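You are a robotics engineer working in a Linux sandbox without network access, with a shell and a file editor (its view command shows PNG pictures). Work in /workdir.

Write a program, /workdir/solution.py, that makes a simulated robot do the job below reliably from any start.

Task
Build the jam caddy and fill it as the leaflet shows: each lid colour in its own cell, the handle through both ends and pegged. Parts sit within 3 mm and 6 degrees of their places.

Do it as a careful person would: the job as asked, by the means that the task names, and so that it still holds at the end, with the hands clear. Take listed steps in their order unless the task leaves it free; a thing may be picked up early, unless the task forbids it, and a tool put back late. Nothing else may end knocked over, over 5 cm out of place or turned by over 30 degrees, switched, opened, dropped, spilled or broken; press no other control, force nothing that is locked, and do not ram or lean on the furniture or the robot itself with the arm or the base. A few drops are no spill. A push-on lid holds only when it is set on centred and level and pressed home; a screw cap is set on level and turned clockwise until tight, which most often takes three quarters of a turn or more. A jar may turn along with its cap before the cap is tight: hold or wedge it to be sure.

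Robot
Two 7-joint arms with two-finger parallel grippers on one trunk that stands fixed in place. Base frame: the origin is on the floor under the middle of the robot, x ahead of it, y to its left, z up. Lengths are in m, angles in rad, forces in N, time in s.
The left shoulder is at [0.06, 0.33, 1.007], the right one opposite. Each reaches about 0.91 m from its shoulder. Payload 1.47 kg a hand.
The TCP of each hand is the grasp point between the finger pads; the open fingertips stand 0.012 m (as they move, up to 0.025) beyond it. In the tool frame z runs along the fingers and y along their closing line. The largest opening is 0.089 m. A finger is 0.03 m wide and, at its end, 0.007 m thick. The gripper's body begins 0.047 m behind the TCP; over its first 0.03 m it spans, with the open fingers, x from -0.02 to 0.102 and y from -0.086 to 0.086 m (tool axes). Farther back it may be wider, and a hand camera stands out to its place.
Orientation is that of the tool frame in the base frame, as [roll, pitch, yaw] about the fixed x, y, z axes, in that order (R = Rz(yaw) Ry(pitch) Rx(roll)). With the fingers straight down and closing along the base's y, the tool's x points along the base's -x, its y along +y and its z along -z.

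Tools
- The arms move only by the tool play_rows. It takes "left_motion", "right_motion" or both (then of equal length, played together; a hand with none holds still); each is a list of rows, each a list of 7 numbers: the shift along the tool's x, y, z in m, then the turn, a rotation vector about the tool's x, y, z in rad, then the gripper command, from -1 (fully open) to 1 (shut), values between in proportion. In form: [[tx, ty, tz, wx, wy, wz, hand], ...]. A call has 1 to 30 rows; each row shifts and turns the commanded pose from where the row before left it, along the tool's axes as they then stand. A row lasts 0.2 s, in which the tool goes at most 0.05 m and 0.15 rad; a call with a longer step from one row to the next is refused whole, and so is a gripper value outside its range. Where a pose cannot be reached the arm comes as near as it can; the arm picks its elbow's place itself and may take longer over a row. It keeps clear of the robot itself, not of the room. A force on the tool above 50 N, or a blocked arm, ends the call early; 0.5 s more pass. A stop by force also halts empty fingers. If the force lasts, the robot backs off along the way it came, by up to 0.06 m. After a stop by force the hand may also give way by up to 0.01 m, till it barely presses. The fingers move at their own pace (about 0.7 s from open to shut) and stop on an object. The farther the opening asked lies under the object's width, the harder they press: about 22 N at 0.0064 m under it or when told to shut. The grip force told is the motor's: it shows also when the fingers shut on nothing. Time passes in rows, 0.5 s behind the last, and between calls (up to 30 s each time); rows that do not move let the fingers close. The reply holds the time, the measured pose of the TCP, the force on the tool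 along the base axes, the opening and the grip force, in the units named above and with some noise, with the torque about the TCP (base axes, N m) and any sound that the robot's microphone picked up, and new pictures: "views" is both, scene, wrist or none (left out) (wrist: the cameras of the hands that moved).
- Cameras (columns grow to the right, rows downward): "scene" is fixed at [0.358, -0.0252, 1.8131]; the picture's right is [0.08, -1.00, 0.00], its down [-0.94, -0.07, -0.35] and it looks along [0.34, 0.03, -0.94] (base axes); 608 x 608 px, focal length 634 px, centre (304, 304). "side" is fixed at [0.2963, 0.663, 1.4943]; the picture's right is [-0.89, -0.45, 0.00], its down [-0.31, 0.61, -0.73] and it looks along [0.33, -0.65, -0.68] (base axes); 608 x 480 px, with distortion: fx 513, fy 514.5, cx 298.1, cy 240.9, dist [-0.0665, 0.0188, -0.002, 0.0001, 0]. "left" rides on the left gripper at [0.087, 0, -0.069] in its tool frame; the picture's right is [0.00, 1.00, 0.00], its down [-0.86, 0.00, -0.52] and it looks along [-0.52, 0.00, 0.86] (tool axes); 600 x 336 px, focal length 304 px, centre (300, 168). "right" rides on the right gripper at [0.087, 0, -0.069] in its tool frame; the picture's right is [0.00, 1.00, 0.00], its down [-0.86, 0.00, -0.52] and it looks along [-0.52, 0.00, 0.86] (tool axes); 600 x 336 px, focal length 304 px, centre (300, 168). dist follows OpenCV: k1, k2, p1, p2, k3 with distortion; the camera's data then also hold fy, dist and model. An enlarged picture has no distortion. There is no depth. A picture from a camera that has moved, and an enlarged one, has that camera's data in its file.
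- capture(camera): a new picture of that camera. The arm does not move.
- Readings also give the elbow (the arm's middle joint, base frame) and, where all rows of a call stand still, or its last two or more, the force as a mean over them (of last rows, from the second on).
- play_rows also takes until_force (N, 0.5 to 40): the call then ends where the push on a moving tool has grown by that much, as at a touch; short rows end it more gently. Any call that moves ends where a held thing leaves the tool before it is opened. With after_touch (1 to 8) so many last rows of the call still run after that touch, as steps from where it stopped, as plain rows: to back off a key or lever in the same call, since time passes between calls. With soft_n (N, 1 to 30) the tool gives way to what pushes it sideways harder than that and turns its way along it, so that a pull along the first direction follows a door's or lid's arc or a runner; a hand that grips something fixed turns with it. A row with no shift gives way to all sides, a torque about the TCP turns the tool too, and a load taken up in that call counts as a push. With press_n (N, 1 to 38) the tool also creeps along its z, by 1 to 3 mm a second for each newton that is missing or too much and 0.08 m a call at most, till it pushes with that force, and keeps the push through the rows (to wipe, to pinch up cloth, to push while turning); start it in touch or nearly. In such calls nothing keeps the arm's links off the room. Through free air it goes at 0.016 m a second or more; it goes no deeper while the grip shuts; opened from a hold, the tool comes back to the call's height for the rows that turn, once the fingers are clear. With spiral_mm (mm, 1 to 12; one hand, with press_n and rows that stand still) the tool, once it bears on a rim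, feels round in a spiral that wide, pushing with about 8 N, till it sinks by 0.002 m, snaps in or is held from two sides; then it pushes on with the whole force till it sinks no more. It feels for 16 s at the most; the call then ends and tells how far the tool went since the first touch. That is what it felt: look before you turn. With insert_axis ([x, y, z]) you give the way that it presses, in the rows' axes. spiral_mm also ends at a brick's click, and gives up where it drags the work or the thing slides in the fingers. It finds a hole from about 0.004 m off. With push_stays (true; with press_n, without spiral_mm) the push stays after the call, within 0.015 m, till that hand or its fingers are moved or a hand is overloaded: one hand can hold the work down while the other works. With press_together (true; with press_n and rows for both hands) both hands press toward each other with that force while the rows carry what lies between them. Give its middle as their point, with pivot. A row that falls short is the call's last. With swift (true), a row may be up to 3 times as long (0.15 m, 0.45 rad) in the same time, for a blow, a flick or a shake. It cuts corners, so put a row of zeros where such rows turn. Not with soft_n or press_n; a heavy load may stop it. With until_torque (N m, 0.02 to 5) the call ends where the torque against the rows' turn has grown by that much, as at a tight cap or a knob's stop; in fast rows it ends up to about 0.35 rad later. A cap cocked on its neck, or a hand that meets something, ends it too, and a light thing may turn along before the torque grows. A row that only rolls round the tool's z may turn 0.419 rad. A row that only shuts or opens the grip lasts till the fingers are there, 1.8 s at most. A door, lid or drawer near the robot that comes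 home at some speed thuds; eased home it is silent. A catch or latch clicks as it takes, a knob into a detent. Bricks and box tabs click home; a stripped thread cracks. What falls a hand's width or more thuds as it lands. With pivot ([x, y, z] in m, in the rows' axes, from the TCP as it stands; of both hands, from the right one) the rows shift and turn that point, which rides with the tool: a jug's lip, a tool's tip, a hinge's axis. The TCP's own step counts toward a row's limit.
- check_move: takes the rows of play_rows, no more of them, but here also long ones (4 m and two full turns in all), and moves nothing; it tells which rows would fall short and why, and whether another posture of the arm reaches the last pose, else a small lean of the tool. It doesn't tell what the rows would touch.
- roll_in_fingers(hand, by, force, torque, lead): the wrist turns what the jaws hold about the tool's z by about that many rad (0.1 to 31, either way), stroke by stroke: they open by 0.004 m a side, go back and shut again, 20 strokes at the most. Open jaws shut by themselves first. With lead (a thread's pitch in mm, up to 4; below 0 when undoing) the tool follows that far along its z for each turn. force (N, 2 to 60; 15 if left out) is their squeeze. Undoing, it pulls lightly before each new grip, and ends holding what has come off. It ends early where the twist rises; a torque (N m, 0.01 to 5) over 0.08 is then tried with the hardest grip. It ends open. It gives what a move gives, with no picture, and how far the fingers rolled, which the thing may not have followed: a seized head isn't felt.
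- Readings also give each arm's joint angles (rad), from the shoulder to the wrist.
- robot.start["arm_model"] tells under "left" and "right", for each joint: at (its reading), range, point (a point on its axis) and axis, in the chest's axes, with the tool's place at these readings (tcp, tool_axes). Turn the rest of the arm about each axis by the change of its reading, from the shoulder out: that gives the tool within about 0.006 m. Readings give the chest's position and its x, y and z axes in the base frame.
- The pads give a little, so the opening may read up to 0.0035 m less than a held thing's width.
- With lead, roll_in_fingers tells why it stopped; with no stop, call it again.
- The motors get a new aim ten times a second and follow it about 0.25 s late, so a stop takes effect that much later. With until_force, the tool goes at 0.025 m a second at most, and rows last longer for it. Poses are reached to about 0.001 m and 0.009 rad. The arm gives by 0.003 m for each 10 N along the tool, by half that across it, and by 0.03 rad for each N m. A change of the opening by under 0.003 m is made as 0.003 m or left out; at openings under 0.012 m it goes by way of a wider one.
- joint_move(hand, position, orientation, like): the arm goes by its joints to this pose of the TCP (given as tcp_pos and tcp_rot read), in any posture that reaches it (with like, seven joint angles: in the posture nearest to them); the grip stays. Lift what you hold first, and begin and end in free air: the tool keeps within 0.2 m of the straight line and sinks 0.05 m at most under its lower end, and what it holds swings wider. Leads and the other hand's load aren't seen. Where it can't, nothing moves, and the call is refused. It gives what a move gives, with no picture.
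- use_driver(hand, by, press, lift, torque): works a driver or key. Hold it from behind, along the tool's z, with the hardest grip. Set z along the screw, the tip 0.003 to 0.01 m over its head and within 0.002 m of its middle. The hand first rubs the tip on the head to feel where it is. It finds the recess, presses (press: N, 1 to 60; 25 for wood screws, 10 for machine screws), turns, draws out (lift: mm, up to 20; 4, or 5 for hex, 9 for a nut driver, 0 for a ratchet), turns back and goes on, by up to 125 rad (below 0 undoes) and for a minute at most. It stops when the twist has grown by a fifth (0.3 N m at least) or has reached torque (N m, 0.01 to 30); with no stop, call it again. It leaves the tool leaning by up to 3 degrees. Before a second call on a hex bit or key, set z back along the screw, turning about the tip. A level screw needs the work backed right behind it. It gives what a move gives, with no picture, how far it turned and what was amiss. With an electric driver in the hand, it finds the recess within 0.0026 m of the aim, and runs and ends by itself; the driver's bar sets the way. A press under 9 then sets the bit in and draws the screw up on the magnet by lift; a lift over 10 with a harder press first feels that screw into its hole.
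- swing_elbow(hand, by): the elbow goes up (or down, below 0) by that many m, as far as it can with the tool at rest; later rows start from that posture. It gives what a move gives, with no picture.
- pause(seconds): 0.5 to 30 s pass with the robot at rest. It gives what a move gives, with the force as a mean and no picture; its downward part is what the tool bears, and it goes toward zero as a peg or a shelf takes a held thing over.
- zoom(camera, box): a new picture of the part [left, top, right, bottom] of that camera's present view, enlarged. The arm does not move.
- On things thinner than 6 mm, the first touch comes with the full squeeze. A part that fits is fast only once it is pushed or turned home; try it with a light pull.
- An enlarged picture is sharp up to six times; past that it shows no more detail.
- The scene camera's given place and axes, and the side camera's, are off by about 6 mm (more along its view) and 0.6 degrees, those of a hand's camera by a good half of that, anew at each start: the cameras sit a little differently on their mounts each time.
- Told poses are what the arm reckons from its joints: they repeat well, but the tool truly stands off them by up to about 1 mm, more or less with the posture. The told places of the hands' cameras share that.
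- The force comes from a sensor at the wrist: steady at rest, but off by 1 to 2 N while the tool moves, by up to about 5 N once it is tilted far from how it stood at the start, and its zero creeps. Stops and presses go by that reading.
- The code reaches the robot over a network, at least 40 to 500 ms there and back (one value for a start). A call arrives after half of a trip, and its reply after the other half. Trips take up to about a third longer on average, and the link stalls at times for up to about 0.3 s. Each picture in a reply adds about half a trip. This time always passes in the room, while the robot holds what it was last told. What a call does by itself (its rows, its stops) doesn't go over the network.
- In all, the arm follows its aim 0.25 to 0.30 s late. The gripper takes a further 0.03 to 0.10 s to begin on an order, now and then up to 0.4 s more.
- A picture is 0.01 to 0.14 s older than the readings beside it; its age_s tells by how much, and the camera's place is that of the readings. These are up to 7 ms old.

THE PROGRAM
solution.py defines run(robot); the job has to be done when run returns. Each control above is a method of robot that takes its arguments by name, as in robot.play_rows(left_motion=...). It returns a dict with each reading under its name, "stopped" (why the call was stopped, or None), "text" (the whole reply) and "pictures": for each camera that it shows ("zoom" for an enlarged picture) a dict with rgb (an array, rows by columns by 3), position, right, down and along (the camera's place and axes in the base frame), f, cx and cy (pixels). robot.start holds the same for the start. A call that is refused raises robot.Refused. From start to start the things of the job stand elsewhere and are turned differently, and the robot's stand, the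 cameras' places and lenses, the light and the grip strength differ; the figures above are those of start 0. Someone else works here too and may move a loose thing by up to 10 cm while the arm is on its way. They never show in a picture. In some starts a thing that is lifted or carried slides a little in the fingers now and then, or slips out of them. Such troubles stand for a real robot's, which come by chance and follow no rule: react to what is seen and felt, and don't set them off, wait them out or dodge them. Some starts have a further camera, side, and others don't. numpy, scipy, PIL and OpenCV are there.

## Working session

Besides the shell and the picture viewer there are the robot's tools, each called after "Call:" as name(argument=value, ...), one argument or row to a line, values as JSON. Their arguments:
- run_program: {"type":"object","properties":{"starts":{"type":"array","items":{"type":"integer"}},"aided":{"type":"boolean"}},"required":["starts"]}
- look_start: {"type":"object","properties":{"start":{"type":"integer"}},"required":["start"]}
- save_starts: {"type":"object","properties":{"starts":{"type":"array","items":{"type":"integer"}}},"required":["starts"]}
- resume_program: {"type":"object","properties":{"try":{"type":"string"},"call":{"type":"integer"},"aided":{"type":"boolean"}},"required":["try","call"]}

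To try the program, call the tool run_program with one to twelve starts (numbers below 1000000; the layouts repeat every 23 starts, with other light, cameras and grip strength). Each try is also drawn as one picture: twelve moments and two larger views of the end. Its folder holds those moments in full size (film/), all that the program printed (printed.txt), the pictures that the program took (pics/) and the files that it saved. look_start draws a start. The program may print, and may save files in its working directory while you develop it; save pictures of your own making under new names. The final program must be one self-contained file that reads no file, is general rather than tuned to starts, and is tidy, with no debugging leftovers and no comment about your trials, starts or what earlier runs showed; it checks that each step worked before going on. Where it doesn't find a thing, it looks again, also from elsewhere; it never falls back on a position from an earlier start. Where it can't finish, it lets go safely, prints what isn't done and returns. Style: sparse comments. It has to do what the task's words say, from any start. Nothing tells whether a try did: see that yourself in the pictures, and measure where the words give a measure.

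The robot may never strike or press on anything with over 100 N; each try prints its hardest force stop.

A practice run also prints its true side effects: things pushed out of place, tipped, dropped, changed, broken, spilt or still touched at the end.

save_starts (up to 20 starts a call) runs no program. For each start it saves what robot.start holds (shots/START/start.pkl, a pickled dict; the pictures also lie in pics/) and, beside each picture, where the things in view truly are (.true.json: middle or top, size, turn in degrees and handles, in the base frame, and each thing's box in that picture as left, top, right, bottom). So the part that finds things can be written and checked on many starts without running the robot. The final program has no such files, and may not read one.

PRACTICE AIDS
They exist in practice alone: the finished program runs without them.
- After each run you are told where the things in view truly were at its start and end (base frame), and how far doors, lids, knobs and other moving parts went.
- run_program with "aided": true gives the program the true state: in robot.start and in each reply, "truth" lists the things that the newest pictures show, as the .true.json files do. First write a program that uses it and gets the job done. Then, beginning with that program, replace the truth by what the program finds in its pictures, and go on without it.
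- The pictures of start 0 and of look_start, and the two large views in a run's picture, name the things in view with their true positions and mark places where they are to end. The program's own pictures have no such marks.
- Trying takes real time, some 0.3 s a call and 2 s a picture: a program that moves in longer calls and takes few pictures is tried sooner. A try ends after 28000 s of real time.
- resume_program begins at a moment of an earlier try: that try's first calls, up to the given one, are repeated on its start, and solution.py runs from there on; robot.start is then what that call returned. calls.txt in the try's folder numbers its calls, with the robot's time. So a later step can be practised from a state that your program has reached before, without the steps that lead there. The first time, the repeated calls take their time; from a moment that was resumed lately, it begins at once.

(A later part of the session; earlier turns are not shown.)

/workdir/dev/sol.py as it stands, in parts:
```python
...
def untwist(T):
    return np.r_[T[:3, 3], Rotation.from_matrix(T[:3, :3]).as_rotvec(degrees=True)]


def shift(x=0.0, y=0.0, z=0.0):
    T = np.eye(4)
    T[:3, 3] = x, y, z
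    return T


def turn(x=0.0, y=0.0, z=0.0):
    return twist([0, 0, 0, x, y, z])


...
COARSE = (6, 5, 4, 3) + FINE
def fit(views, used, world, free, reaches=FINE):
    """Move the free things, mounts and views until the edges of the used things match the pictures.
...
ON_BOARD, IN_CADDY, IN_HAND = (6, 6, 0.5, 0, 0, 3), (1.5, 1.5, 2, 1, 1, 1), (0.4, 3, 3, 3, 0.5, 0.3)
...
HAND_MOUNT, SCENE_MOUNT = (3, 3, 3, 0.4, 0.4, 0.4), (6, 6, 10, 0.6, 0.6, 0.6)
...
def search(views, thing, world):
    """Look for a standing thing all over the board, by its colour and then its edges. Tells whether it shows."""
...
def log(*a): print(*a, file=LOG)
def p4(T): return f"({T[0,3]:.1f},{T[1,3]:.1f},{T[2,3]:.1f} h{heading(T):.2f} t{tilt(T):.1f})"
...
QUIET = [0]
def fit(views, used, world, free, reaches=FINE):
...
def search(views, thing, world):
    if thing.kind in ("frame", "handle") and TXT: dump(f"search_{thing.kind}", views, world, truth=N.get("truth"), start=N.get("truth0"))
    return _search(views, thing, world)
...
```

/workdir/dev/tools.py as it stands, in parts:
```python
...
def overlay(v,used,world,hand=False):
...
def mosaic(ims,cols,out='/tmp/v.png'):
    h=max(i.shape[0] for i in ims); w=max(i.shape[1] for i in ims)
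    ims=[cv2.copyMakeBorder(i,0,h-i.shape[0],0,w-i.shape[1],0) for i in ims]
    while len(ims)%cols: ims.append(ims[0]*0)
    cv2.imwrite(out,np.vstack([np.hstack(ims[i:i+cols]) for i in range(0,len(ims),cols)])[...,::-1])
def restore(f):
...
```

Call:
run_program(
  starts=[72,73,74,75,76,77,78,79,80,81],
  aided=true,
)

```text
start 72: the program ran to its end; ended at 178 s after 89 calls; force stops 0; side effects: none; picture: runs/021_start72/film.png
truly, at the start (base frame, m): caddy frame middle [0.745, -0.028, 0.795], turned -92.0 degrees; side slat middle [0.606, 0.277, 0.748], turned -92.0 degrees; side slat middle [0.661, 0.275, 0.748], turned -92.0 degrees; long divider middle [0.719, 0.273, 0.748], turned -92.0 degrees; short divider middle [0.78, 0.341, 0.748], turned -92.0 degrees; short divider middle [0.775, 0.196, 0.748], turned -92.0 degrees; strawberry jam jar middle [0.675, -0.321, 0.76], turned -117.0 degrees; apricot jam jar middle [0.587, -0.403, 0.76], turned -100.0 degrees; plum jam jar middle [0.678, -0.236, 0.76], turned -83.0 degrees; gooseberry jam jar middle [0.59, -0.318, 0.76], turned -116.0 degrees; blueberry jam jar middle [0.672, -0.406, 0.76], turned -99.0 degrees; lemon jam jar middle [0.593, -0.233, 0.76], turned -82.0 degrees; handle bar middle [0.755, -0.318, 0.749], turned -92.0 degrees; peg middle [0.606, 0.137, 0.752], turned -92.0 degrees; peg middle [0.676, 0.135, 0.752], turned -92.0 degrees
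truly, at the end (base frame, m): caddy frame middle [0.745, -0.028, 0.795], turned -92.0 degrees; side slat middle [0.606, 0.277, 0.748], turned -92.0 degrees; side slat middle [0.661, 0.275, 0.748], turned -92.0 degrees; long divider middle [0.719, 0.273, 0.748], turned -92.0 degrees; short divider middle [0.78, 0.341, 0.748], turned -92.0 degrees; short divider middle [0.775, 0.196, 0.748], turned -92.0 degrees; strawberry jam jar middle [0.675, -0.321, 0.76], turned -117.0 degrees; apricot jam jar middle [0.587, -0.403, 0.76], turned -100.0 degrees; plum jam jar middle [0.678, -0.236, 0.76], turned -83.0 degrees; gooseberry jam jar middle [0.59, -0.318, 0.76], turned -116.0 degrees; blueberry jam jar middle [0.672, -0.406, 0.76], turned -99.0 degrees; lemon jam jar middle [0.593, -0.233, 0.76], turned -82.0 degrees; handle bar middle [0.755, -0.318, 0.749], turned -92.0 degrees; peg middle [0.606, 0.137, 0.752], turned -92.0 degrees; peg middle [0.676, 0.135, 0.752], turned -92.0 degrees; cream work board middle [0.805, -0.03, 0.738], turned -92.0 degrees
Trying again: the frame is not to be seen.
Trying again: the frame is not to be seen.
Trying again: the frame is not to be seen.
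Trying again: the frame is not to be seen.
Trying again: the frame is not to be seen.
Not done, because the frame is not to be seen. Still to be set in: every part.

start 73: the program ran to its end; ended at 472 s after 339 calls; force stops 0; side effects: none; picture: runs/021_start73/film.png
truly, at the start (base frame, m): caddy frame middle [0.731, -0.01, 0.795], turned -92.0 degrees; side slat middle [0.589, 0.294, 0.748], turned -92.0 degrees; side slat middle [0.644, 0.293, 0.748], turned -92.0 degrees; long divider middle [0.702, 0.291, 0.748], turned -92.0 degrees; short divider middle [0.763, 0.359, 0.748], turned -92.0 degrees; short divider middle [0.759, 0.214, 0.748], turned -92.0 degrees; strawberry jam jar middle [0.663, -0.303, 0.76], turned -117.0 degrees; apricot jam jar middle [0.576, -0.386, 0.76], turned -100.0 degrees; plum jam jar middle [0.665, -0.218, 0.76], turned -83.0 degrees; gooseberry jam jar middle [0.578, -0.301, 0.76], turned -116.0 degrees; blueberry jam jar middle [0.661, -0.388, 0.76], turned -99.0 degrees; lemon jam jar middle [0.58, -0.216, 0.76], turned -82.0 degrees; handle bar middle [0.743, -0.3, 0.749], turned -92.0 degrees; peg middle [0.59, 0.154, 0.752], turned -92.0 degrees; peg middle [0.66, 0.152, 0.752], turned -92.0 degrees; scrap tin middle [0.715, 0.71, 0.734], turned -90.0 degrees
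truly, at the end (base frame, m): caddy frame middle [0.611, -0.002, 0.795], turned -91.0 degrees; side slat middle [0.589, 0.294, 0.748], turned -92.0 degrees; side slat middle [0.644, 0.293, 0.748], turned -92.0 degrees; long divider middle [0.702, 0.291, 0.748], turned -92.0 degrees; short divider middle [0.763, 0.359, 0.748], turned -92.0 degrees; short divider middle [0.759, 0.214, 0.748], turned -92.0 degrees; strawberry jam jar middle [0.663, -0.303, 0.76], turned -117.0 degrees; apricot jam jar middle [0.576, -0.386, 0.76], turned -100.0 degrees; plum jam jar middle [0.665, -0.218, 0.76], turned -83.0 degrees; gooseberry jam jar middle [0.578, -0.301, 0.76], turned -116.0 degrees; blueberry jam jar middle [0.661, -0.388, 0.76], turned -99.0 degrees; lemon jam jar middle [0.58, -0.216, 0.76], turned -82.0 degrees; handle bar middle [0.611, -0.002, 0.838], turned -90.0 degrees; peg middle [0.611, 0.1, 0.844], turned 44.0 degrees; peg middle [0.61, -0.103, 0.844], turned -116.0 degrees; cream work board middle [0.791, -0.012, 0.738], turned -92.0 degrees
The caddy is built and filled.

start 74: the program ran to its end; ended at 1517 s after 775 calls; force stops 0; side effects: none; picture: runs/021_start74/film.png
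truly, at the start (base frame, m): caddy frame middle [0.724, -0.042, 0.795], turned -93.0 degrees; side slat middle [0.587, 0.264, 0.748], turned -93.0 degrees; side slat middle [0.642, 0.262, 0.748], turned -93.0 degrees; long divider middle [0.7, 0.259, 0.748], turned -93.0 degrees; short divider middle [0.763, 0.326, 0.748], turned -93.0 degrees; short divider middle [0.756, 0.181, 0.748], turned -93.0 degrees; strawberry jam jar middle [0.65, -0.334, 0.76], turned -118.0 degrees; apricot jam jar middle [0.562, -0.415, 0.76], turned -101.0 degrees; plum jam jar middle [0.654, -0.249, 0.76], turned -84.0 degrees; gooseberry jam jar middle [0.565, -0.33, 0.76], turned -117.0 degrees; blueberry jam jar middle [0.646, -0.419, 0.76], turned -100.0 degrees; lemon jam jar middle [0.569, -0.245, 0.76], turned -83.0 degrees; handle bar middle [0.73, -0.333, 0.749], turned -93.0 degrees; peg middle [0.586, 0.124, 0.752], turned -93.0 degrees; peg middle [0.656, 0.121, 0.752], turned -93.0 degrees
truly, at the end (base frame, m): caddy frame middle [0.595, -0.041, 0.795], turned -90.0 degrees; side slat middle [0.588, 0.264, 0.748], turned -93.0 degrees; side slat middle [0.643, 0.262, 0.748], turned -93.0 degrees; long divider middle [0.7, 0.259, 0.748], turned -93.0 degrees; short divider middle [0.763, 0.326, 0.748], turned -93.0 degrees; short divider middle [0.756, 0.181, 0.748], turned -93.0 degrees; strawberry jam jar middle [0.65, -0.334, 0.76], turned -118.0 degrees; apricot jam jar middle [0.562, -0.415, 0.76], turned -101.0 degrees; plum jam jar middle [0.654, -0.249, 0.76], turned -84.0 degrees; gooseberry jam jar middle [0.565, -0.33, 0.76], turned -117.0 degrees; blueberry jam jar middle [0.646, -0.419, 0.76], turned -100.0 degrees; lemon jam jar middle [0.569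, -0.245, 0.76], turned -83.0 degrees; handle bar middle [0.594, -0.038, 0.838], turned 90.0 degrees; peg middle [0.594, 0.064, 0.844], turned -48.0 degrees; peg middle [0.594, -0.141, 0.845], turned 19.0 degrees; cream work board middle [0.784, -0.045, 0.738], turned -93.0 degrees
Trying again: the peg is not to be seen.
Trying again: the peg is not to be found.
Trying again: the peg is not to be found.
Trying again: the peg is not to be found.
Trying again: the peg is not to be found.
Trying again: the fingers do not get hold of the peg.
Trying again: the fingers do not get hold of the peg.
Trying again: the peg is not to be found.
Trying again: the peg is not to be seen.
Trying again: the peg is not to be found.
The caddy is built and filled.

start 75: the program ran to its end; ended at 383 s after 265 calls; force stops 0; side effects: none; picture: runs/021_start75/film.png
truly, at the start (base frame, m): caddy frame middle [0.742, 0.017, 0.795], turned -89.0 degrees; side slat middle [0.589, 0.316, 0.748], turned -89.0 degrees; side slat middle [0.644, 0.316, 0.748], turned -89.0 degrees; long divider middle [0.702, 0.317, 0.748], turned -89.0 degrees; short divider middle [0.76, 0.387, 0.748], turned -89.0 degrees; short divider middle [0.762, 0.242, 0.748], turned -89.0 degrees; strawberry jam jar middle [0.685, -0.278, 0.76], turned -114.0 degrees; apricot jam jar middle [0.601, -0.364, 0.76], turned -97.0 degrees; plum jam jar middle [0.684, -0.193, 0.76], turned -80.0 degrees; gooseberry jam jar middle [0.6, -0.279, 0.76], turned -113.0 degrees; blueberry jam jar middle [0.686, -0.363, 0.76], turned -96.0 degrees; lemon jam jar middle [0.599, -0.194, 0.76], turned -79.0 degrees; handle bar middle [0.765, -0.273, 0.749], turned -89.0 degrees; peg middle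 [0.595, 0.176, 0.752], turned -89.0 degrees; peg middle [0.665, 0.176, 0.752], turned -89.0 degrees
truly, at the end (base frame, m): caddy frame middle [0.621, 0.017, 0.795], turned -90.0 degrees; side slat middle [0.589, 0.316, 0.748], turned -89.0 degrees; side slat middle [0.644, 0.316, 0.748], turned -89.0 degrees; long divider middle [0.702, 0.317, 0.748], turned -89.0 degrees; short divider middle [0.76, 0.387, 0.748], turned -89.0 degrees; short divider middle [0.762, 0.242, 0.748], turned -89.0 degrees; strawberry jam jar middle [0.685, -0.278, 0.76], turned -114.0 degrees; apricot jam jar middle [0.601, -0.364, 0.76], turned -97.0 degrees; plum jam jar middle [0.684, -0.193, 0.76], turned -80.0 degrees; gooseberry jam jar middle [0.6, -0.279, 0.76], turned -113.0 degrees; blueberry jam jar middle [0.686, -0.363, 0.76], turned -96.0 degrees; lemon jam jar middle [0.599, -0.194, 0.76], turned -79.0 degrees; handle bar middle [0.621, 0.017, 0.838], turned -90.0 degrees; peg middle [0.621, 0.119, 0.844], turned -13.0 degrees; peg middle [0.621, -0.085, 0.844], turned 67.0 degrees; cream work board middle [0.802, 0.018, 0.738], turned -89.0 degrees
The caddy is built and filled.

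start 76: the program ran to its end; ended at 525 s after 287 calls; force stops 0; side effects: none; picture: runs/021_start76/film.png
truly, at the start (base frame, m): caddy frame middle [0.737, -0.038, 0.795], turned -92.0 degrees; side slat middle [0.597, 0.267, 0.748], turned -92.0 degrees; side slat middle [0.652, 0.265, 0.748], turned -92.0 degrees; long divider middle [0.71, 0.263, 0.748], turned -92.0 degrees; short divider middle [0.772, 0.331, 0.748], turned -92.0 degrees; short divider middle [0.767, 0.186, 0.748], turned -92.0 degrees; strawberry jam jar middle [0.667, -0.331, 0.76], turned -117.0 degrees; apricot jam jar middle [0.579, -0.413, 0.76], turned -100.0 degrees; plum jam jar middle [0.67, -0.246, 0.76], turned -83.0 degrees; gooseberry jam jar middle [0.582, -0.328, 0.76], turned -116.0 degrees; blueberry jam jar middle [0.664, -0.416, 0.76], turned -99.0 degrees; lemon jam jar middle [0.585, -0.243, 0.76], turned -82.0 degrees; handle bar middle [0.747, -0.329, 0.749], turned -92.0 degrees; peg middle [0.597, 0.127, 0.752], turned -92.0 degrees; peg middle [0.667, 0.124, 0.752], turned -92.0 degrees
truly, at the end (base frame, m): caddy frame middle [0.622, -0.034, 0.795], turned -90.0 degrees; side slat middle [0.597, 0.267, 0.748], turned -92.0 degrees; side slat middle [0.652, 0.265, 0.748], turned -92.0 degrees; long divider middle [0.71, 0.263, 0.748], turned -92.0 degrees; short divider middle [0.772, 0.331, 0.748], turned -92.0 degrees; short divider middle [0.767, 0.186, 0.748], turned -92.0 degrees; strawberry jam jar middle [0.667, -0.331, 0.76], turned -117.0 degrees; apricot jam jar middle [0.579, -0.413, 0.76], turned -100.0 degrees; plum jam jar middle [0.67, -0.246, 0.76], turned -83.0 degrees; gooseberry jam jar middle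 [0.582, -0.328, 0.76], turned -116.0 degrees; blueberry jam jar middle [0.664, -0.416, 0.76], turned -99.0 degrees; lemon jam jar middle [0.585, -0.243, 0.76], turned -82.0 degrees; handle bar middle [0.621, -0.032, 0.838], turned 90.0 degrees; peg middle [0.622, 0.07, 0.844], turned -11.0 degrees; peg middle [0.621, -0.134, 0.844], turned -139.0 degrees; cream work board middle [0.797, -0.04, 0.738], turned -92.0 degrees
The caddy is built and filled.

start 77: the program ran to its end; ended at 404 s after 266 calls; force stops 0; side effects: none; picture: runs/021_start77/film.png
truly, at the start (base frame, m): caddy frame middle [0.732, -0.077, 0.795], turned -93.0 degrees; side slat middle [0.601, 0.232, 0.748], turned -93.0 degrees; side slat middle [0.656, 0.228, 0.748], turned -93.0 degrees; long divider middle [0.714, 0.225, 0.748], turned -93.0 degrees; short divider middle [0.777, 0.291, 0.748], turned -93.0 degrees; short divider middle [0.768, 0.146, 0.748], turned -93.0 degrees; strawberry jam jar middle [0.655, -0.368, 0.76], turned -118.0 degrees; apricot jam jar middle [0.565, -0.447, 0.76], turned -101.0 degrees; plum jam jar middle [0.66, -0.283, 0.76], turned -84.0 degrees; gooseberry jam jar middle [0.57, -0.363, 0.76], turned -117.0 degrees; blueberry jam jar middle [0.65, -0.453, 0.76], turned -100.0 degrees; lemon jam jar middle [0.575, -0.278, 0.76], turned -83.0 degrees; handle bar middle [0.735, -0.368, 0.749], turned -93.0 degrees; peg middle [0.597, 0.092, 0.752], turned -93.0 degrees; peg middle [0.667, 0.087, 0.752], turned -93.0 degrees
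truly, at the end (base frame, m): caddy frame middle [0.613, -0.071, 0.795], turned -90.0 degrees; side slat middle [0.601, 0.232, 0.748], turned -93.0 degrees; side slat middle [0.656, 0.228, 0.748], turned -93.0 degrees; long divider middle [0.714, 0.225, 0.748], turned -93.0 degrees; short divider middle [0.777, 0.291, 0.748], turned -93.0 degrees; short divider middle [0.768, 0.146, 0.748], turned -93.0 degrees; strawberry jam jar middle [0.655, -0.368, 0.76], turned -118.0 degrees; apricot jam jar middle [0.565, -0.447, 0.76], turned -101.0 degrees; plum jam jar middle [0.66, -0.283, 0.76], turned -84.0 degrees; gooseberry jam jar middle [0.57, -0.363, 0.76], turned -117.0 degrees; blueberry jam jar middle [0.65, -0.453, 0.76], turned -100.0 degrees; lemon jam jar middle [0.575, -0.278, 0.76], turned -83.0 degrees; handle bar middle [0.613, -0.071, 0.838], turned 90.0 degrees; peg middle [0.613, 0.031, 0.844], turned 28.0 degrees; peg middle [0.613, -0.173, 0.844], turned -106.0 degrees; cream work board middle [0.792, -0.081, 0.738], turned -93.0 degrees
The caddy is built and filled.

start 78: the program ran to its end; ended at 1041 s after 619 calls; force stops 1, the hardest at 50 N; side effects: none; picture: runs/021_start78/film.png
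truly, at the start (base frame, m): caddy frame middle [0.743, -0.07, 0.795], turned -93.0 degrees; side slat middle [0.607, 0.236, 0.748], turned -93.0 degrees; side slat middle [0.662, 0.234, 0.748], turned -93.0 degrees; long divider middle [0.72, 0.231, 0.748], turned -93.0 degrees; short divider middle [0.782, 0.299, 0.748], turned -93.0 degrees; short divider middle [0.776, 0.154, 0.748], turned -93.0 degrees; strawberry jam jar middle [0.67, -0.362, 0.76], turned -118.0 degrees; apricot jam jar middle [0.582, -0.443, 0.76], turned -101.0 degrees; plum jam jar middle [0.674, -0.277, 0.76], turned -84.0 degrees; gooseberry jam jar middle [0.585, -0.358, 0.76], turned -117.0 degrees; blueberry jam jar middle [0.667, -0.447, 0.76], turned -100.0 degrees; lemon jam jar middle [0.589, -0.273, 0.76], turned -83.0 degrees; handle bar middle [0.75, -0.361, 0.749], turned -93.0 degrees; peg middle [0.606, 0.096, 0.752], turned -93.0 degrees; peg middle [0.676, 0.093, 0.752], turned -93.0 degrees
truly, at the end (base frame, m): caddy frame middle [0.627, -0.067, 0.795], turned -88.0 degrees; side slat middle [0.607, 0.236, 0.748], turned -93.0 degrees; side slat middle [0.662, 0.234, 0.748], turned -93.0 degrees; long divider middle [0.72, 0.231, 0.748], turned -93.0 degrees; short divider middle [0.782, 0.299, 0.748], turned -93.0 degrees; short divider middle [0.776, 0.154, 0.748], turned -93.0 degrees; strawberry jam jar middle [0.67, -0.362, 0.76], turned -118.0 degrees; apricot jam jar middle [0.582, -0.443, 0.76], turned -101.0 degrees; plum jam jar middle [0.674, -0.277, 0.76], turned -84.0 degrees; gooseberry jam jar middle [0.585, -0.358, 0.76], turned -117.0 degrees; blueberry jam jar middle [0.667, -0.447, 0.76], turned -100.0 degrees; lemon jam jar middle [0.589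, -0.273, 0.76], turned -83.0 degrees; handle bar middle [0.627, -0.065, 0.838], turned 92.0 degrees; peg middle [0.623, 0.037, 0.844], turned -115.0 degrees; peg middle [0.631, -0.167, 0.844], turned -18.0 degrees; cream work board middle [0.803, -0.073, 0.738], turned -93.0 degrees
Trying again: the peg has slipped from the fingers.
Trying again: the left arm has met something.
Trying again: the peg does not sit in its place.
Trying again: the peg is not to be seen.
Trying again: the peg is not to be found.
Trying again: the peg is not to be found.
Trying again: the peg is not to be found.
Trying again: the peg is not to be found.
Trying again: the peg is not to be seen.
Trying again: the peg is not to be seen.
The caddy is built and filled.

start 79: the program ran to its end; ended at 400 s after 265 calls; force stops 0; side effects: none; picture: runs/021_start79/film.png
truly, at the start (base frame, m): caddy frame middle [0.731, -0.041, 0.795], turned -88.0 degrees; side slat middle [0.571, 0.254, 0.748], turned -88.0 degrees; side slat middle [0.626, 0.256, 0.748], turned -88.0 degrees; long divider middle [0.684, 0.258, 0.748], turned -88.0 degrees; short divider middle [0.74, 0.33, 0.748], turned -88.0 degrees; short divider middle [0.745, 0.185, 0.748], turned -88.0 degrees; strawberry jam jar middle [0.681, -0.338, 0.76], turned -113.0 degrees; apricot jam jar middle [0.599, -0.426, 0.76], turned -96.0 degrees; plum jam jar middle [0.678, -0.253, 0.76], turned -79.0 degrees; gooseberry jam jar middle [0.596, -0.341, 0.76], turned -112.0 degrees; blueberry jam jar middle [0.684, -0.423, 0.76], turned -95.0 degrees; lemon jam jar middle [0.593, -0.256, 0.76], turned -78.0 degrees; handle bar middle [0.761, -0.33, 0.749], turned -88.0 degrees; peg middle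 [0.581, 0.114, 0.752], turned -88.0 degrees; peg middle [0.651, 0.116, 0.752], turned -88.0 degrees
truly, at the end (base frame, m): caddy frame middle [0.612, -0.047, 0.795], turned -90.0 degrees; side slat middle [0.571, 0.254, 0.748], turned -88.0 degrees; side slat middle [0.626, 0.256, 0.748], turned -88.0 degrees; long divider middle [0.684, 0.258, 0.748], turned -88.0 degrees; short divider middle [0.74, 0.33, 0.748], turned -88.0 degrees; short divider middle [0.745, 0.185, 0.748], turned -88.0 degrees; strawberry jam jar middle [0.681, -0.338, 0.76], turned -113.0 degrees; apricot jam jar middle [0.599, -0.426, 0.76], turned -96.0 degrees; plum jam jar middle [0.678, -0.253, 0.76], turned -79.0 degrees; gooseberry jam jar middle [0.596, -0.341, 0.76], turned -112.0 degrees; blueberry jam jar middle [0.684, -0.423, 0.76], turned -95.0 degrees; lemon jam jar middle [0.593, -0.256, 0.76], turned -78.0 degrees; handle bar middle [0.612, -0.048, 0.838], turned 90.0 degrees; peg middle [0.612, 0.054, 0.844], turned 98.0 degrees; peg middle [0.611, -0.149, 0.844], turned -84.0 degrees; cream work board middle [0.791, -0.039, 0.738], turned -88.0 degrees
The caddy is built and filled.

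start 80: the program ran to its end; ended at 1138 s after 692 calls; force stops 0; side effects: none; picture: runs/021_start80/film.png
truly, at the start (base frame, m): caddy frame middle [0.721, -0.025, 0.795], turned -92.0 degrees; side slat middle [0.583, 0.28, 0.748], turned -92.0 degrees; side slat middle [0.638, 0.278, 0.748], turned -92.0 degrees; long divider middle [0.696, 0.276, 0.748], turned -92.0 degrees; short divider middle [0.758, 0.344, 0.748], turned -92.0 degrees; short divider middle [0.752, 0.199, 0.748], turned -92.0 degrees; strawberry jam jar middle [0.65, -0.318, 0.76], turned -117.0 degrees; apricot jam jar middle [0.561, -0.399, 0.76], turned -100.0 degrees; plum jam jar middle [0.653, -0.233, 0.76], turned -83.0 degrees; gooseberry jam jar middle [0.565, -0.314, 0.76], turned -116.0 degrees; blueberry jam jar middle [0.646, -0.403, 0.76], turned -99.0 degrees; lemon jam jar middle [0.568, -0.229, 0.76], turned -82.0 degrees; handle bar middle [0.73, -0.316, 0.749], turned -92.0 degrees; peg middle [0.582, 0.14, 0.752], turned -92.0 degrees; peg middle [0.652, 0.138, 0.752], turned -92.0 degrees; cream work board middle [0.781, -0.028, 0.738], turned -92.0 degrees
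truly, at the end (base frame, m): caddy frame middle [0.6, -0.015, 0.795], turned -90.0 degrees; side slat middle [0.583, 0.28, 0.748], turned -92.0 degrees; side slat middle [0.638, 0.278, 0.748], turned -92.0 degrees; long divider middle [0.696, 0.276, 0.748], turned -92.0 degrees; short divider middle [0.758, 0.344, 0.748], turned -92.0 degrees; short divider middle [0.752, 0.199, 0.748], turned -92.0 degrees; strawberry jam jar middle [0.65, -0.318, 0.76], turned -117.0 degrees; apricot jam jar middle [0.561, -0.399, 0.76], turned -100.0 degrees; plum jam jar middle [0.653, -0.233, 0.76], turned -83.0 degrees; gooseberry jam jar middle [0.565, -0.314, 0.76], turned -116.0 degrees; blueberry jam jar middle [0.646, -0.403, 0.76], turned -99.0 degrees; lemon jam jar middle [0.568, -0.229, 0.76], turned -82.0 degrees; handle bar middle [0.6, -0.014, 0.838], turned 90.0 degrees; peg middle [0.6, 0.088, 0.844], turned 13.0 degrees; peg middle [0.6, -0.116, 0.844], turned -35.0 degrees; cream work board middle [0.781, -0.028, 0.738], turned -92.0 degrees
Trying again: the peg is not to be seen.
Trying again: the peg is not to be found.
Trying again: the peg is not to be found.
Trying again: the peg is not to be found.
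Trying again: the peg is not to be found.
Trying again: the peg is not to be found.
Trying again: the peg is not to be seen.
Trying again: the peg is not to be found.
Trying again: the peg is not to be found.
Trying again: the peg is not to be found.
The caddy is built and filled.

start 81: the program ran to its end; ended at 607 s after 307 calls; force stops 0; side effects: none; picture: runs/021_start81/film.png
truly, at the start (base frame, m): caddy frame middle [0.734, -0.024, 0.795], turned -91.0 degrees; side slat middle [0.591, 0.279, 0.748], turned -91.0 degrees; side slat middle [0.646, 0.278, 0.748], turned -91.0 degrees; long divider middle [0.704, 0.277, 0.748], turned -91.0 degrees; short divider middle [0.764, 0.345, 0.748], turned -91.0 degrees; short divider middle [0.761, 0.2, 0.748], turned -91.0 degrees; strawberry jam jar middle [0.668, -0.318, 0.76], turned -116.0 degrees; apricot jam jar middle [0.581, -0.401, 0.76], turned -99.0 degrees; plum jam jar middle [0.67, -0.233, 0.76], turned -82.0 degrees; gooseberry jam jar middle [0.583, -0.316, 0.76], turned -115.0 degrees; blueberry jam jar middle [0.666, -0.403, 0.76], turned -98.0 degrees; lemon jam jar middle [0.585, -0.231, 0.76], turned -81.0 degrees; handle bar middle [0.748, -0.314, 0.749], turned -91.0 degrees; peg middle [0.593, 0.139, 0.752], turned -91.0 degrees; peg middle [0.663, 0.138, 0.752], turned -91.0 degrees
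truly, at the end (base frame, m): caddy frame middle [0.624, -0.018, 0.795], turned -90.0 degrees; side slat middle [0.591, 0.279, 0.748], turned -91.0 degrees; side slat middle [0.646, 0.278, 0.748], turned -91.0 degrees; long divider middle [0.704, 0.277, 0.748], turned -91.0 degrees; short divider middle [0.764, 0.345, 0.748], turned -91.0 degrees; short divider middle [0.761, 0.2, 0.748], turned -91.0 degrees; strawberry jam jar middle [0.668, -0.318, 0.76], turned -116.0 degrees; apricot jam jar middle [0.581, -0.401, 0.76], turned -99.0 degrees; plum jam jar middle [0.67, -0.233, 0.76], turned -82.0 degrees; gooseberry jam jar middle [0.583, -0.316, 0.76], turned -115.0 degrees; blueberry jam jar middle [0.666, -0.403, 0.76], turned -98.0 degrees; lemon jam jar middle [0.585, -0.231, 0.76], turned -81.0 degrees; handle bar middle [0.624, -0.019, 0.838], turned 90.0 degrees; peg middle [0.625, 0.083, 0.844], turned 86.0 degrees; peg middle [0.624, -0.12, 0.844], turned -50.0 degrees; cream work board middle [0.794, -0.025, 0.738], turned -91.0 degrees
Trying again: the fingers do not get hold of the peg.
The caddy is built and filled.
```

```bash
cd /workdir; head -24 runs/021_start72/log.txt | cut -c1-170; grep -c . runs/021_start72/log.txt; grep "sight\|TROUBLE" runs/021_start72/log.txt | sed -n '8,40p' | cut -c1-110
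```

```text
OPTIONS {'skip': [0, 1, 2, 3, 4, 5, 6, 7, 8, 9, 10], 'again': 1}
survey  [call 0, 0s]
  #1 joint r (399.6,-149.9,850.1 h-89.99 t179.8) w88.9 F[ 0.1  0.  -0.1] sp326 j7 -1.1 ey-321   
  #2 joint l (399.7,149.7,850.1 h90.10 t179.9) w88.9 F[ 0.  -0.2  0.3] sp328 j7 -1.1 ey316   
 sight3 frame r15 True 0.82 0.67 (757.4,-41.1,732.2 h-1.94 t0.0) moved 1.5
draw_frame_near  [call 7, 23s]
  #8 play_ l (761.1,47.8,934.3 h177.91 t160.1) w88.9 F[ 1.  -0.3  0.6] sp28 j7 0.4 ey215   
 sight6 frame r30 False 0.45 0.67 (757.4,-41.1,732.2 h-1.94 t0.0) moved 0.0
 sight6 frame r130 False 0.45 0.67 (757.4,-41.1,732.2 h-1.94 t0.0) moved 0.0
TROUBLE the frame is not to be seen
clear_hands  [call 9, 41s]
  #10 play_ r (399.9,-150.2,850.4 h-89.93 t179.8) w88.9 F[0.2  0.03 0.01] sp326 j7 -1.1 ey-321   
  #11 play_ r (399.9,-150.2,850.4 h-89.93 t179.8) w88.9 F[0.22 0.04 0.02] sp326 j7 -1.1 ey-321   
  #12 play_ l (760.9,47.9,934.3 h177.85 t160.1) w88.9 F[ 0.57 -0.06  0.15] sp29 j7 0.4 ey215   
  #13 play_ l (760.9,47.9,934.3 h177.85 t160.1) w88.9 F[ 0.59 -0.06  0.13] sp29 j7 0.4 ey215 10  
  #14 play_ l (399.0,150.7,907.9 h89.93 t179.8) w88.9 F[0.1 0.  0. ] sp307 j7 -1.1 ey327   
  #15 joint l (400.2,150.1,849.7 h89.99 t179.9) w88.9 F[-0.1 -0.1  0.2] sp327 j7 -1.1 ey319   
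  #16 play_ l (400.1,150.1,849.9 h89.99 t180.0) w88.9 F[ 0.04 -0.15  0.1 ] sp327 j7 -1.1 ey319   
survey  [call 16, 64s]
 sight9 frame r15 True 0.82 0.67 (757.4,-41.1,732.3 h-1.95 t0.0) moved 1.5
draw_frame_near  [call 21, 76s]
  #22 play_ l (760.3,47.8,936.1 h178.26 t159.9) w88.9 F[ 0.7 -0.1  0.1] sp29 j7 0.4 ey207   
 sight12 frame r30 False 0.46 0.67 (757.4,-41.1,732.3 h-1.95 t0.0) moved 0.0
 sight12 frame r130 False 0.45 0.67 (757.4,-41.1,732.3 h-1.95 t0.0) moved 0.0
111
TROUBLE the frame is not to be seen
 sight15 frame r15 True 0.82 0.67 (757.4,-41.1,732.3 h-1.93 t0.0) moved 1.5
 sight18 frame r30 False 0.44 0.67 (757.4,-41.1,732.3 h-1.93 t0.0) moved 0.0
 sight18 frame r130 False 0.44 0.67 (757.4,-41.1,732.3 h-1.93 t0.0) moved 0.0
TROUBLE the frame is not to be seen
 sight21 frame r15 True 0.82 0.67 (757.4,-41.1,732.3 h-1.94 t0.0) moved 1.5
 sight24 frame r30 False 0.44 0.67 (757.4,-41.1,732.3 h-1.94 t0.0) moved 0.0
 sight24 frame r130 False 0.45 0.67 (757.4,-41.1,732.3 h-1.94 t0.0) moved 0.0
TROUBLE the frame is not to be seen
 sight27 frame r15 True 0.82 0.67 (757.4,-41.1,732.3 h-1.94 t0.0) moved 1.5
 sight30 frame r30 False 0.42 0.67 (757.4,-41.1,732.3 h-1.94 t0.0) moved 0.0
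 sight30 frame r130 False 0.42 0.67 (757.4,-41.1,732.3 h-1.94 t0.0) moved 0.0
TROUBLE the frame is not to be seen
 sight33 frame r15 True 0.81 0.67 (757.4,-41.1,732.3 h-1.94 t0.0) moved 1.5
 sight36 frame r30 False 0.44 0.67 (757.4,-41.1,732.3 h-1.94 t0.0) moved 0.0
 sight36 frame r130 False 0.44 0.67 (757.4,-41.1,732.3 h-1.94 t0.0) moved 0.0
TROUBLE the frame is not to be seen
```

View /workdir/runs/021_start72/film.png

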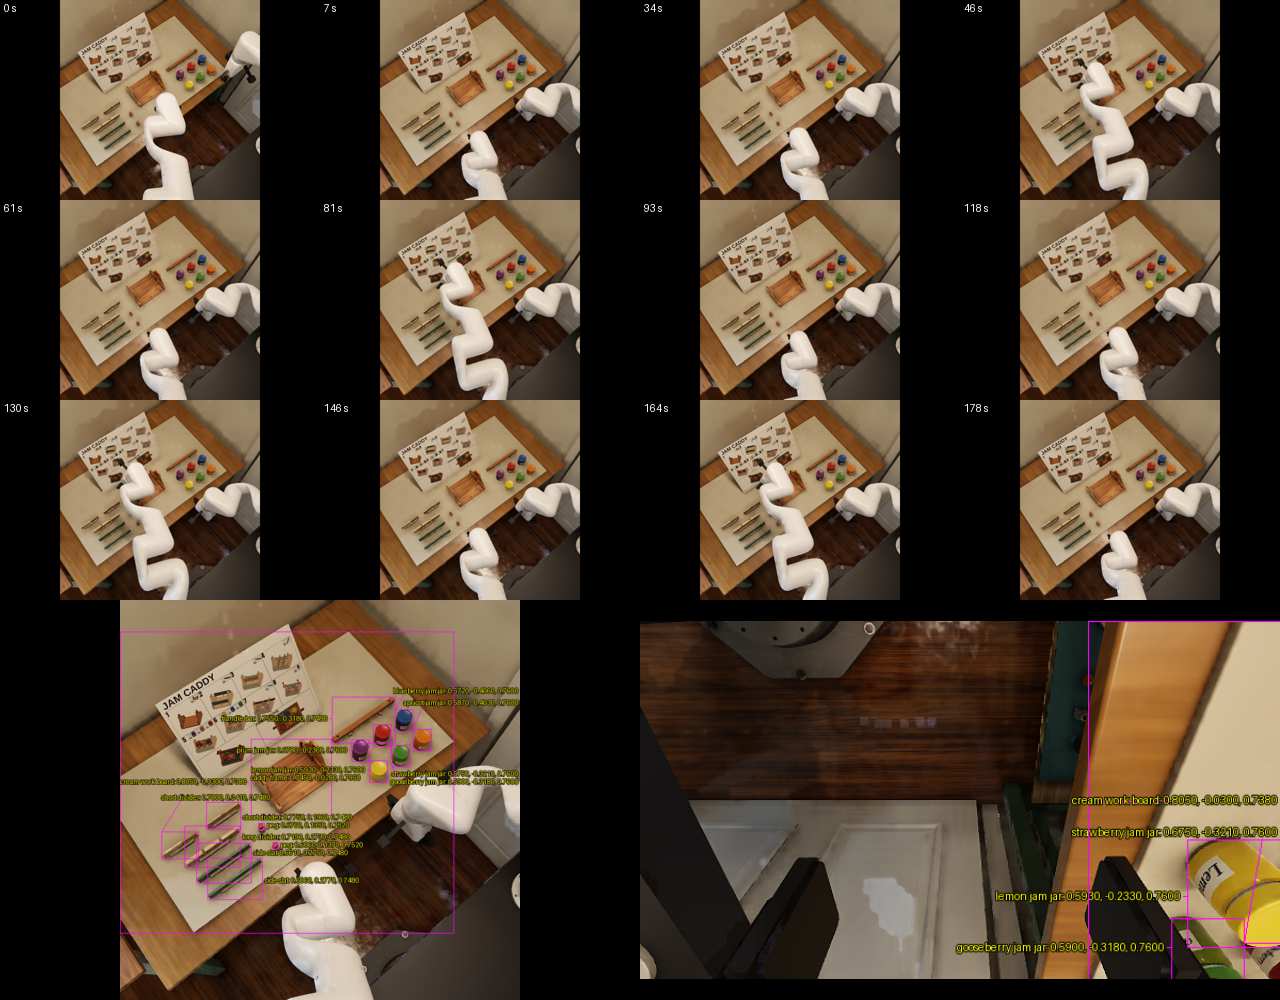

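```bash
cd /workdir/dev && cat > t61.py <<'E'
from tools import *
import sol
V,U,W,free,re=restore('/workdir/runs/021_start72/sight006.pkl'); v=V[0]; fr=U[0]
ims=[]
fr.pose=shift(745,-28,731)@turn(z=-2)
ims.append(cv2.resize(overlay(v,[fr],W),None,fx=1.1,fy=1.1))
print(fit([v],[fr],W,{fr:ON_BOARD},COARSE)[fr],p4(fr.pose)); ims.append(cv2.resize(overlay(v,[fr],W),None,fx=1.1,fy=1.1))
print(fit([v],[fr],W,{fr:ON_BOARD,v.mount:HAND_MOUNT},COARSE)[fr],p4(fr.pose)); ims.append(cv2.resize(overlay(v,[fr],W),None,fx=1.1,fy=1.1))
ims.append(cv2.resize(v.rgb,None,fx=1.1,fy=1.1))
mosaic(ims,2)
E
python t61.py | cut -c1-200
```

```text
 fit1 frame 0.48/613.5 d[ 2.04 -1.69 -0.93  0.   -0.   -0.05] nudge
(np.float64(0.4751426242868786), np.float64(613.5)) (747.0,-29.8,730.1 h-2.05 t0.0)
 fit2 frame 0.58/626.5 d[-0.23 -1.65 -0.1   0.    0.    0.09] mount [-0.38  0.67 -3.64 -0.06  0.46  0.1 ] nudge
(np.float64(0.5770151636073424), np.float64(626.5)) (746.7,-31.4,730.0 h-1.96 t0.0)
```

View /tmp/v.png

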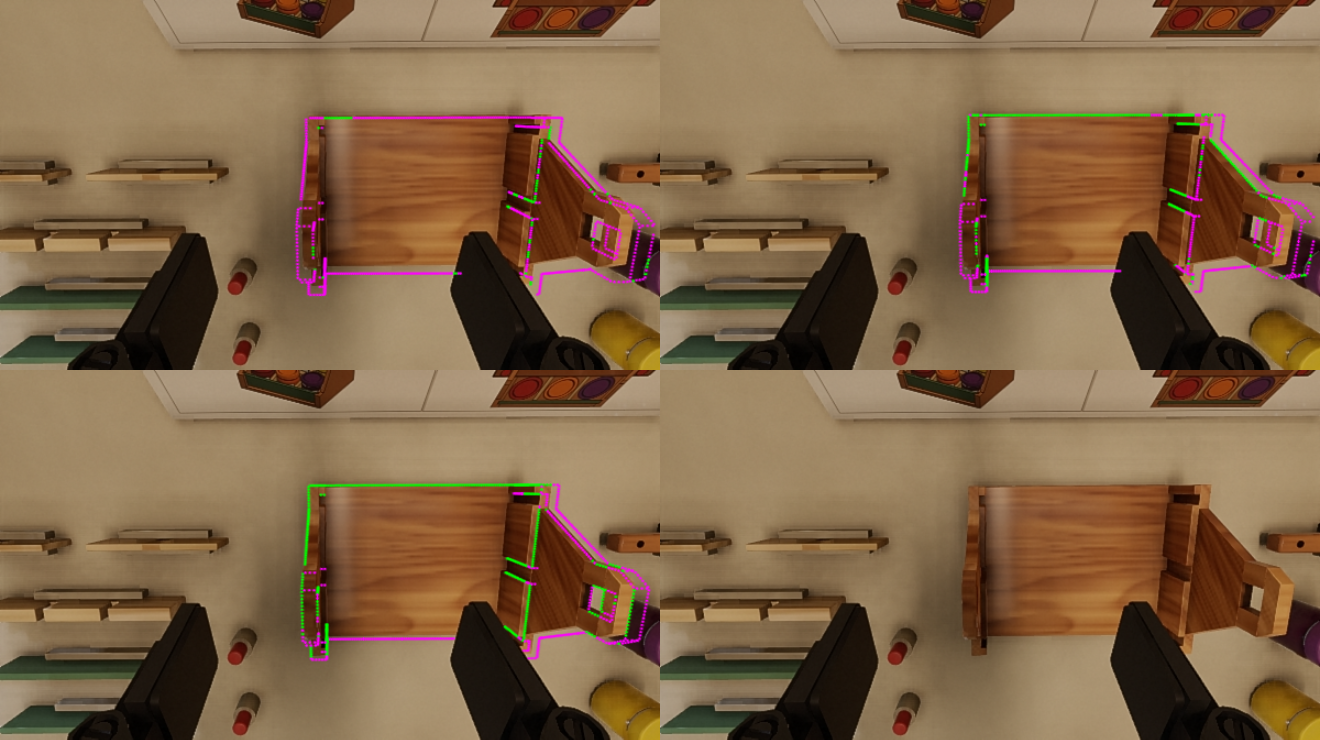

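```bash
cd /workdir/dev && cat > t61.py <<'E'
from tools import *
import sol; sol.QUIET[0]=1
V,U,W,free,re=restore('/workdir/runs/021_start72/sight006.pkl'); v=V[0]; fr=U[0]
for dz in (0,-4,-8,-12,-16):
    fr.pose=shift(745,-28,731)@turn(z=-2); v.mount.pose=shift(z=dz)
    r=fit([v],[fr],W,{fr:(6,6,.01,0,0,3),v.mount:(4,4,8,.4,.4,.4)},COARSE)[fr]; print(dz,round(r[0],2),p4(fr.pose),untwist(v.mount.pose))
E
python t61.py; cd ..; python - <<'E'
import re,glob,numpy as np
H=[];S=[]
for f in glob.glob('runs/0[12]*/log.txt'):
    L=[l for l in open(f) if ' mount [' in l]
    for l in L:
        m=np.array(re.search(r'mount \[([^\]]*)\]',l).group(1).split(),float); sh=float(re.search(r'frame ([\d.]+)/',l).group(1))
        n=len(l.split('nudge')[1].split())
        if n>=2: H.append(np.r_[m,sh])
H=np.unique(np.round(H,1),axis=0); np.set_printoptions(precision=2,suppress=True)
print(len(H),'sd',H.std(0),'max',abs(H).max(0)); print(np.sort(H[:,2])[[0,1,2,3,4,-5,-4,-3,-2,-1]], np.sort(H[:,6])[:12])
E
grep -l "does not match" runs/0[12]*/log.txt
```

```text
0 0.58 (746.6,-30.6,731.0 h-1.98 t0.0) [-1.11  1.02 -4.71 -0.05  0.44  0.11]
-4 0.58 (746.8,-30.6,731.0 h-1.98 t0.0) [-1.11  0.88 -4.74 -0.05  0.44  0.11]
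-8 0.93 (747.6,-30.2,731.0 h-1.79 t0.0) [ -0.92   1.45 -12.83  -0.06   0.4    0.11]
-12 0.92 (747.7,-30.2,731.0 h-1.79 t0.0) [ -0.92   1.31 -12.86  -0.06   0.39   0.11]
-16 0.93 (747.9,-30.2,731.0 h-1.79 t0.0) [ -0.92   1.18 -12.89  -0.06   0.39   0.11]
140 sd [1.97 2.11 3.81 0.22 0.23 0.27 0.09] max [ 5.5  5.6 11.6  0.7  0.8  0.8  1. ]
[-11.6  -8.4  -8.   -7.9  -7.3   8.5   8.6   8.8   9.7  11.2] [0.1 0.4 0.8 0.8 0.8 0.8 0.9 0.9 0.9 0.9 0.9 0.9]
runs/017_start9/log.txt
runs/020_start56/log.txt
```

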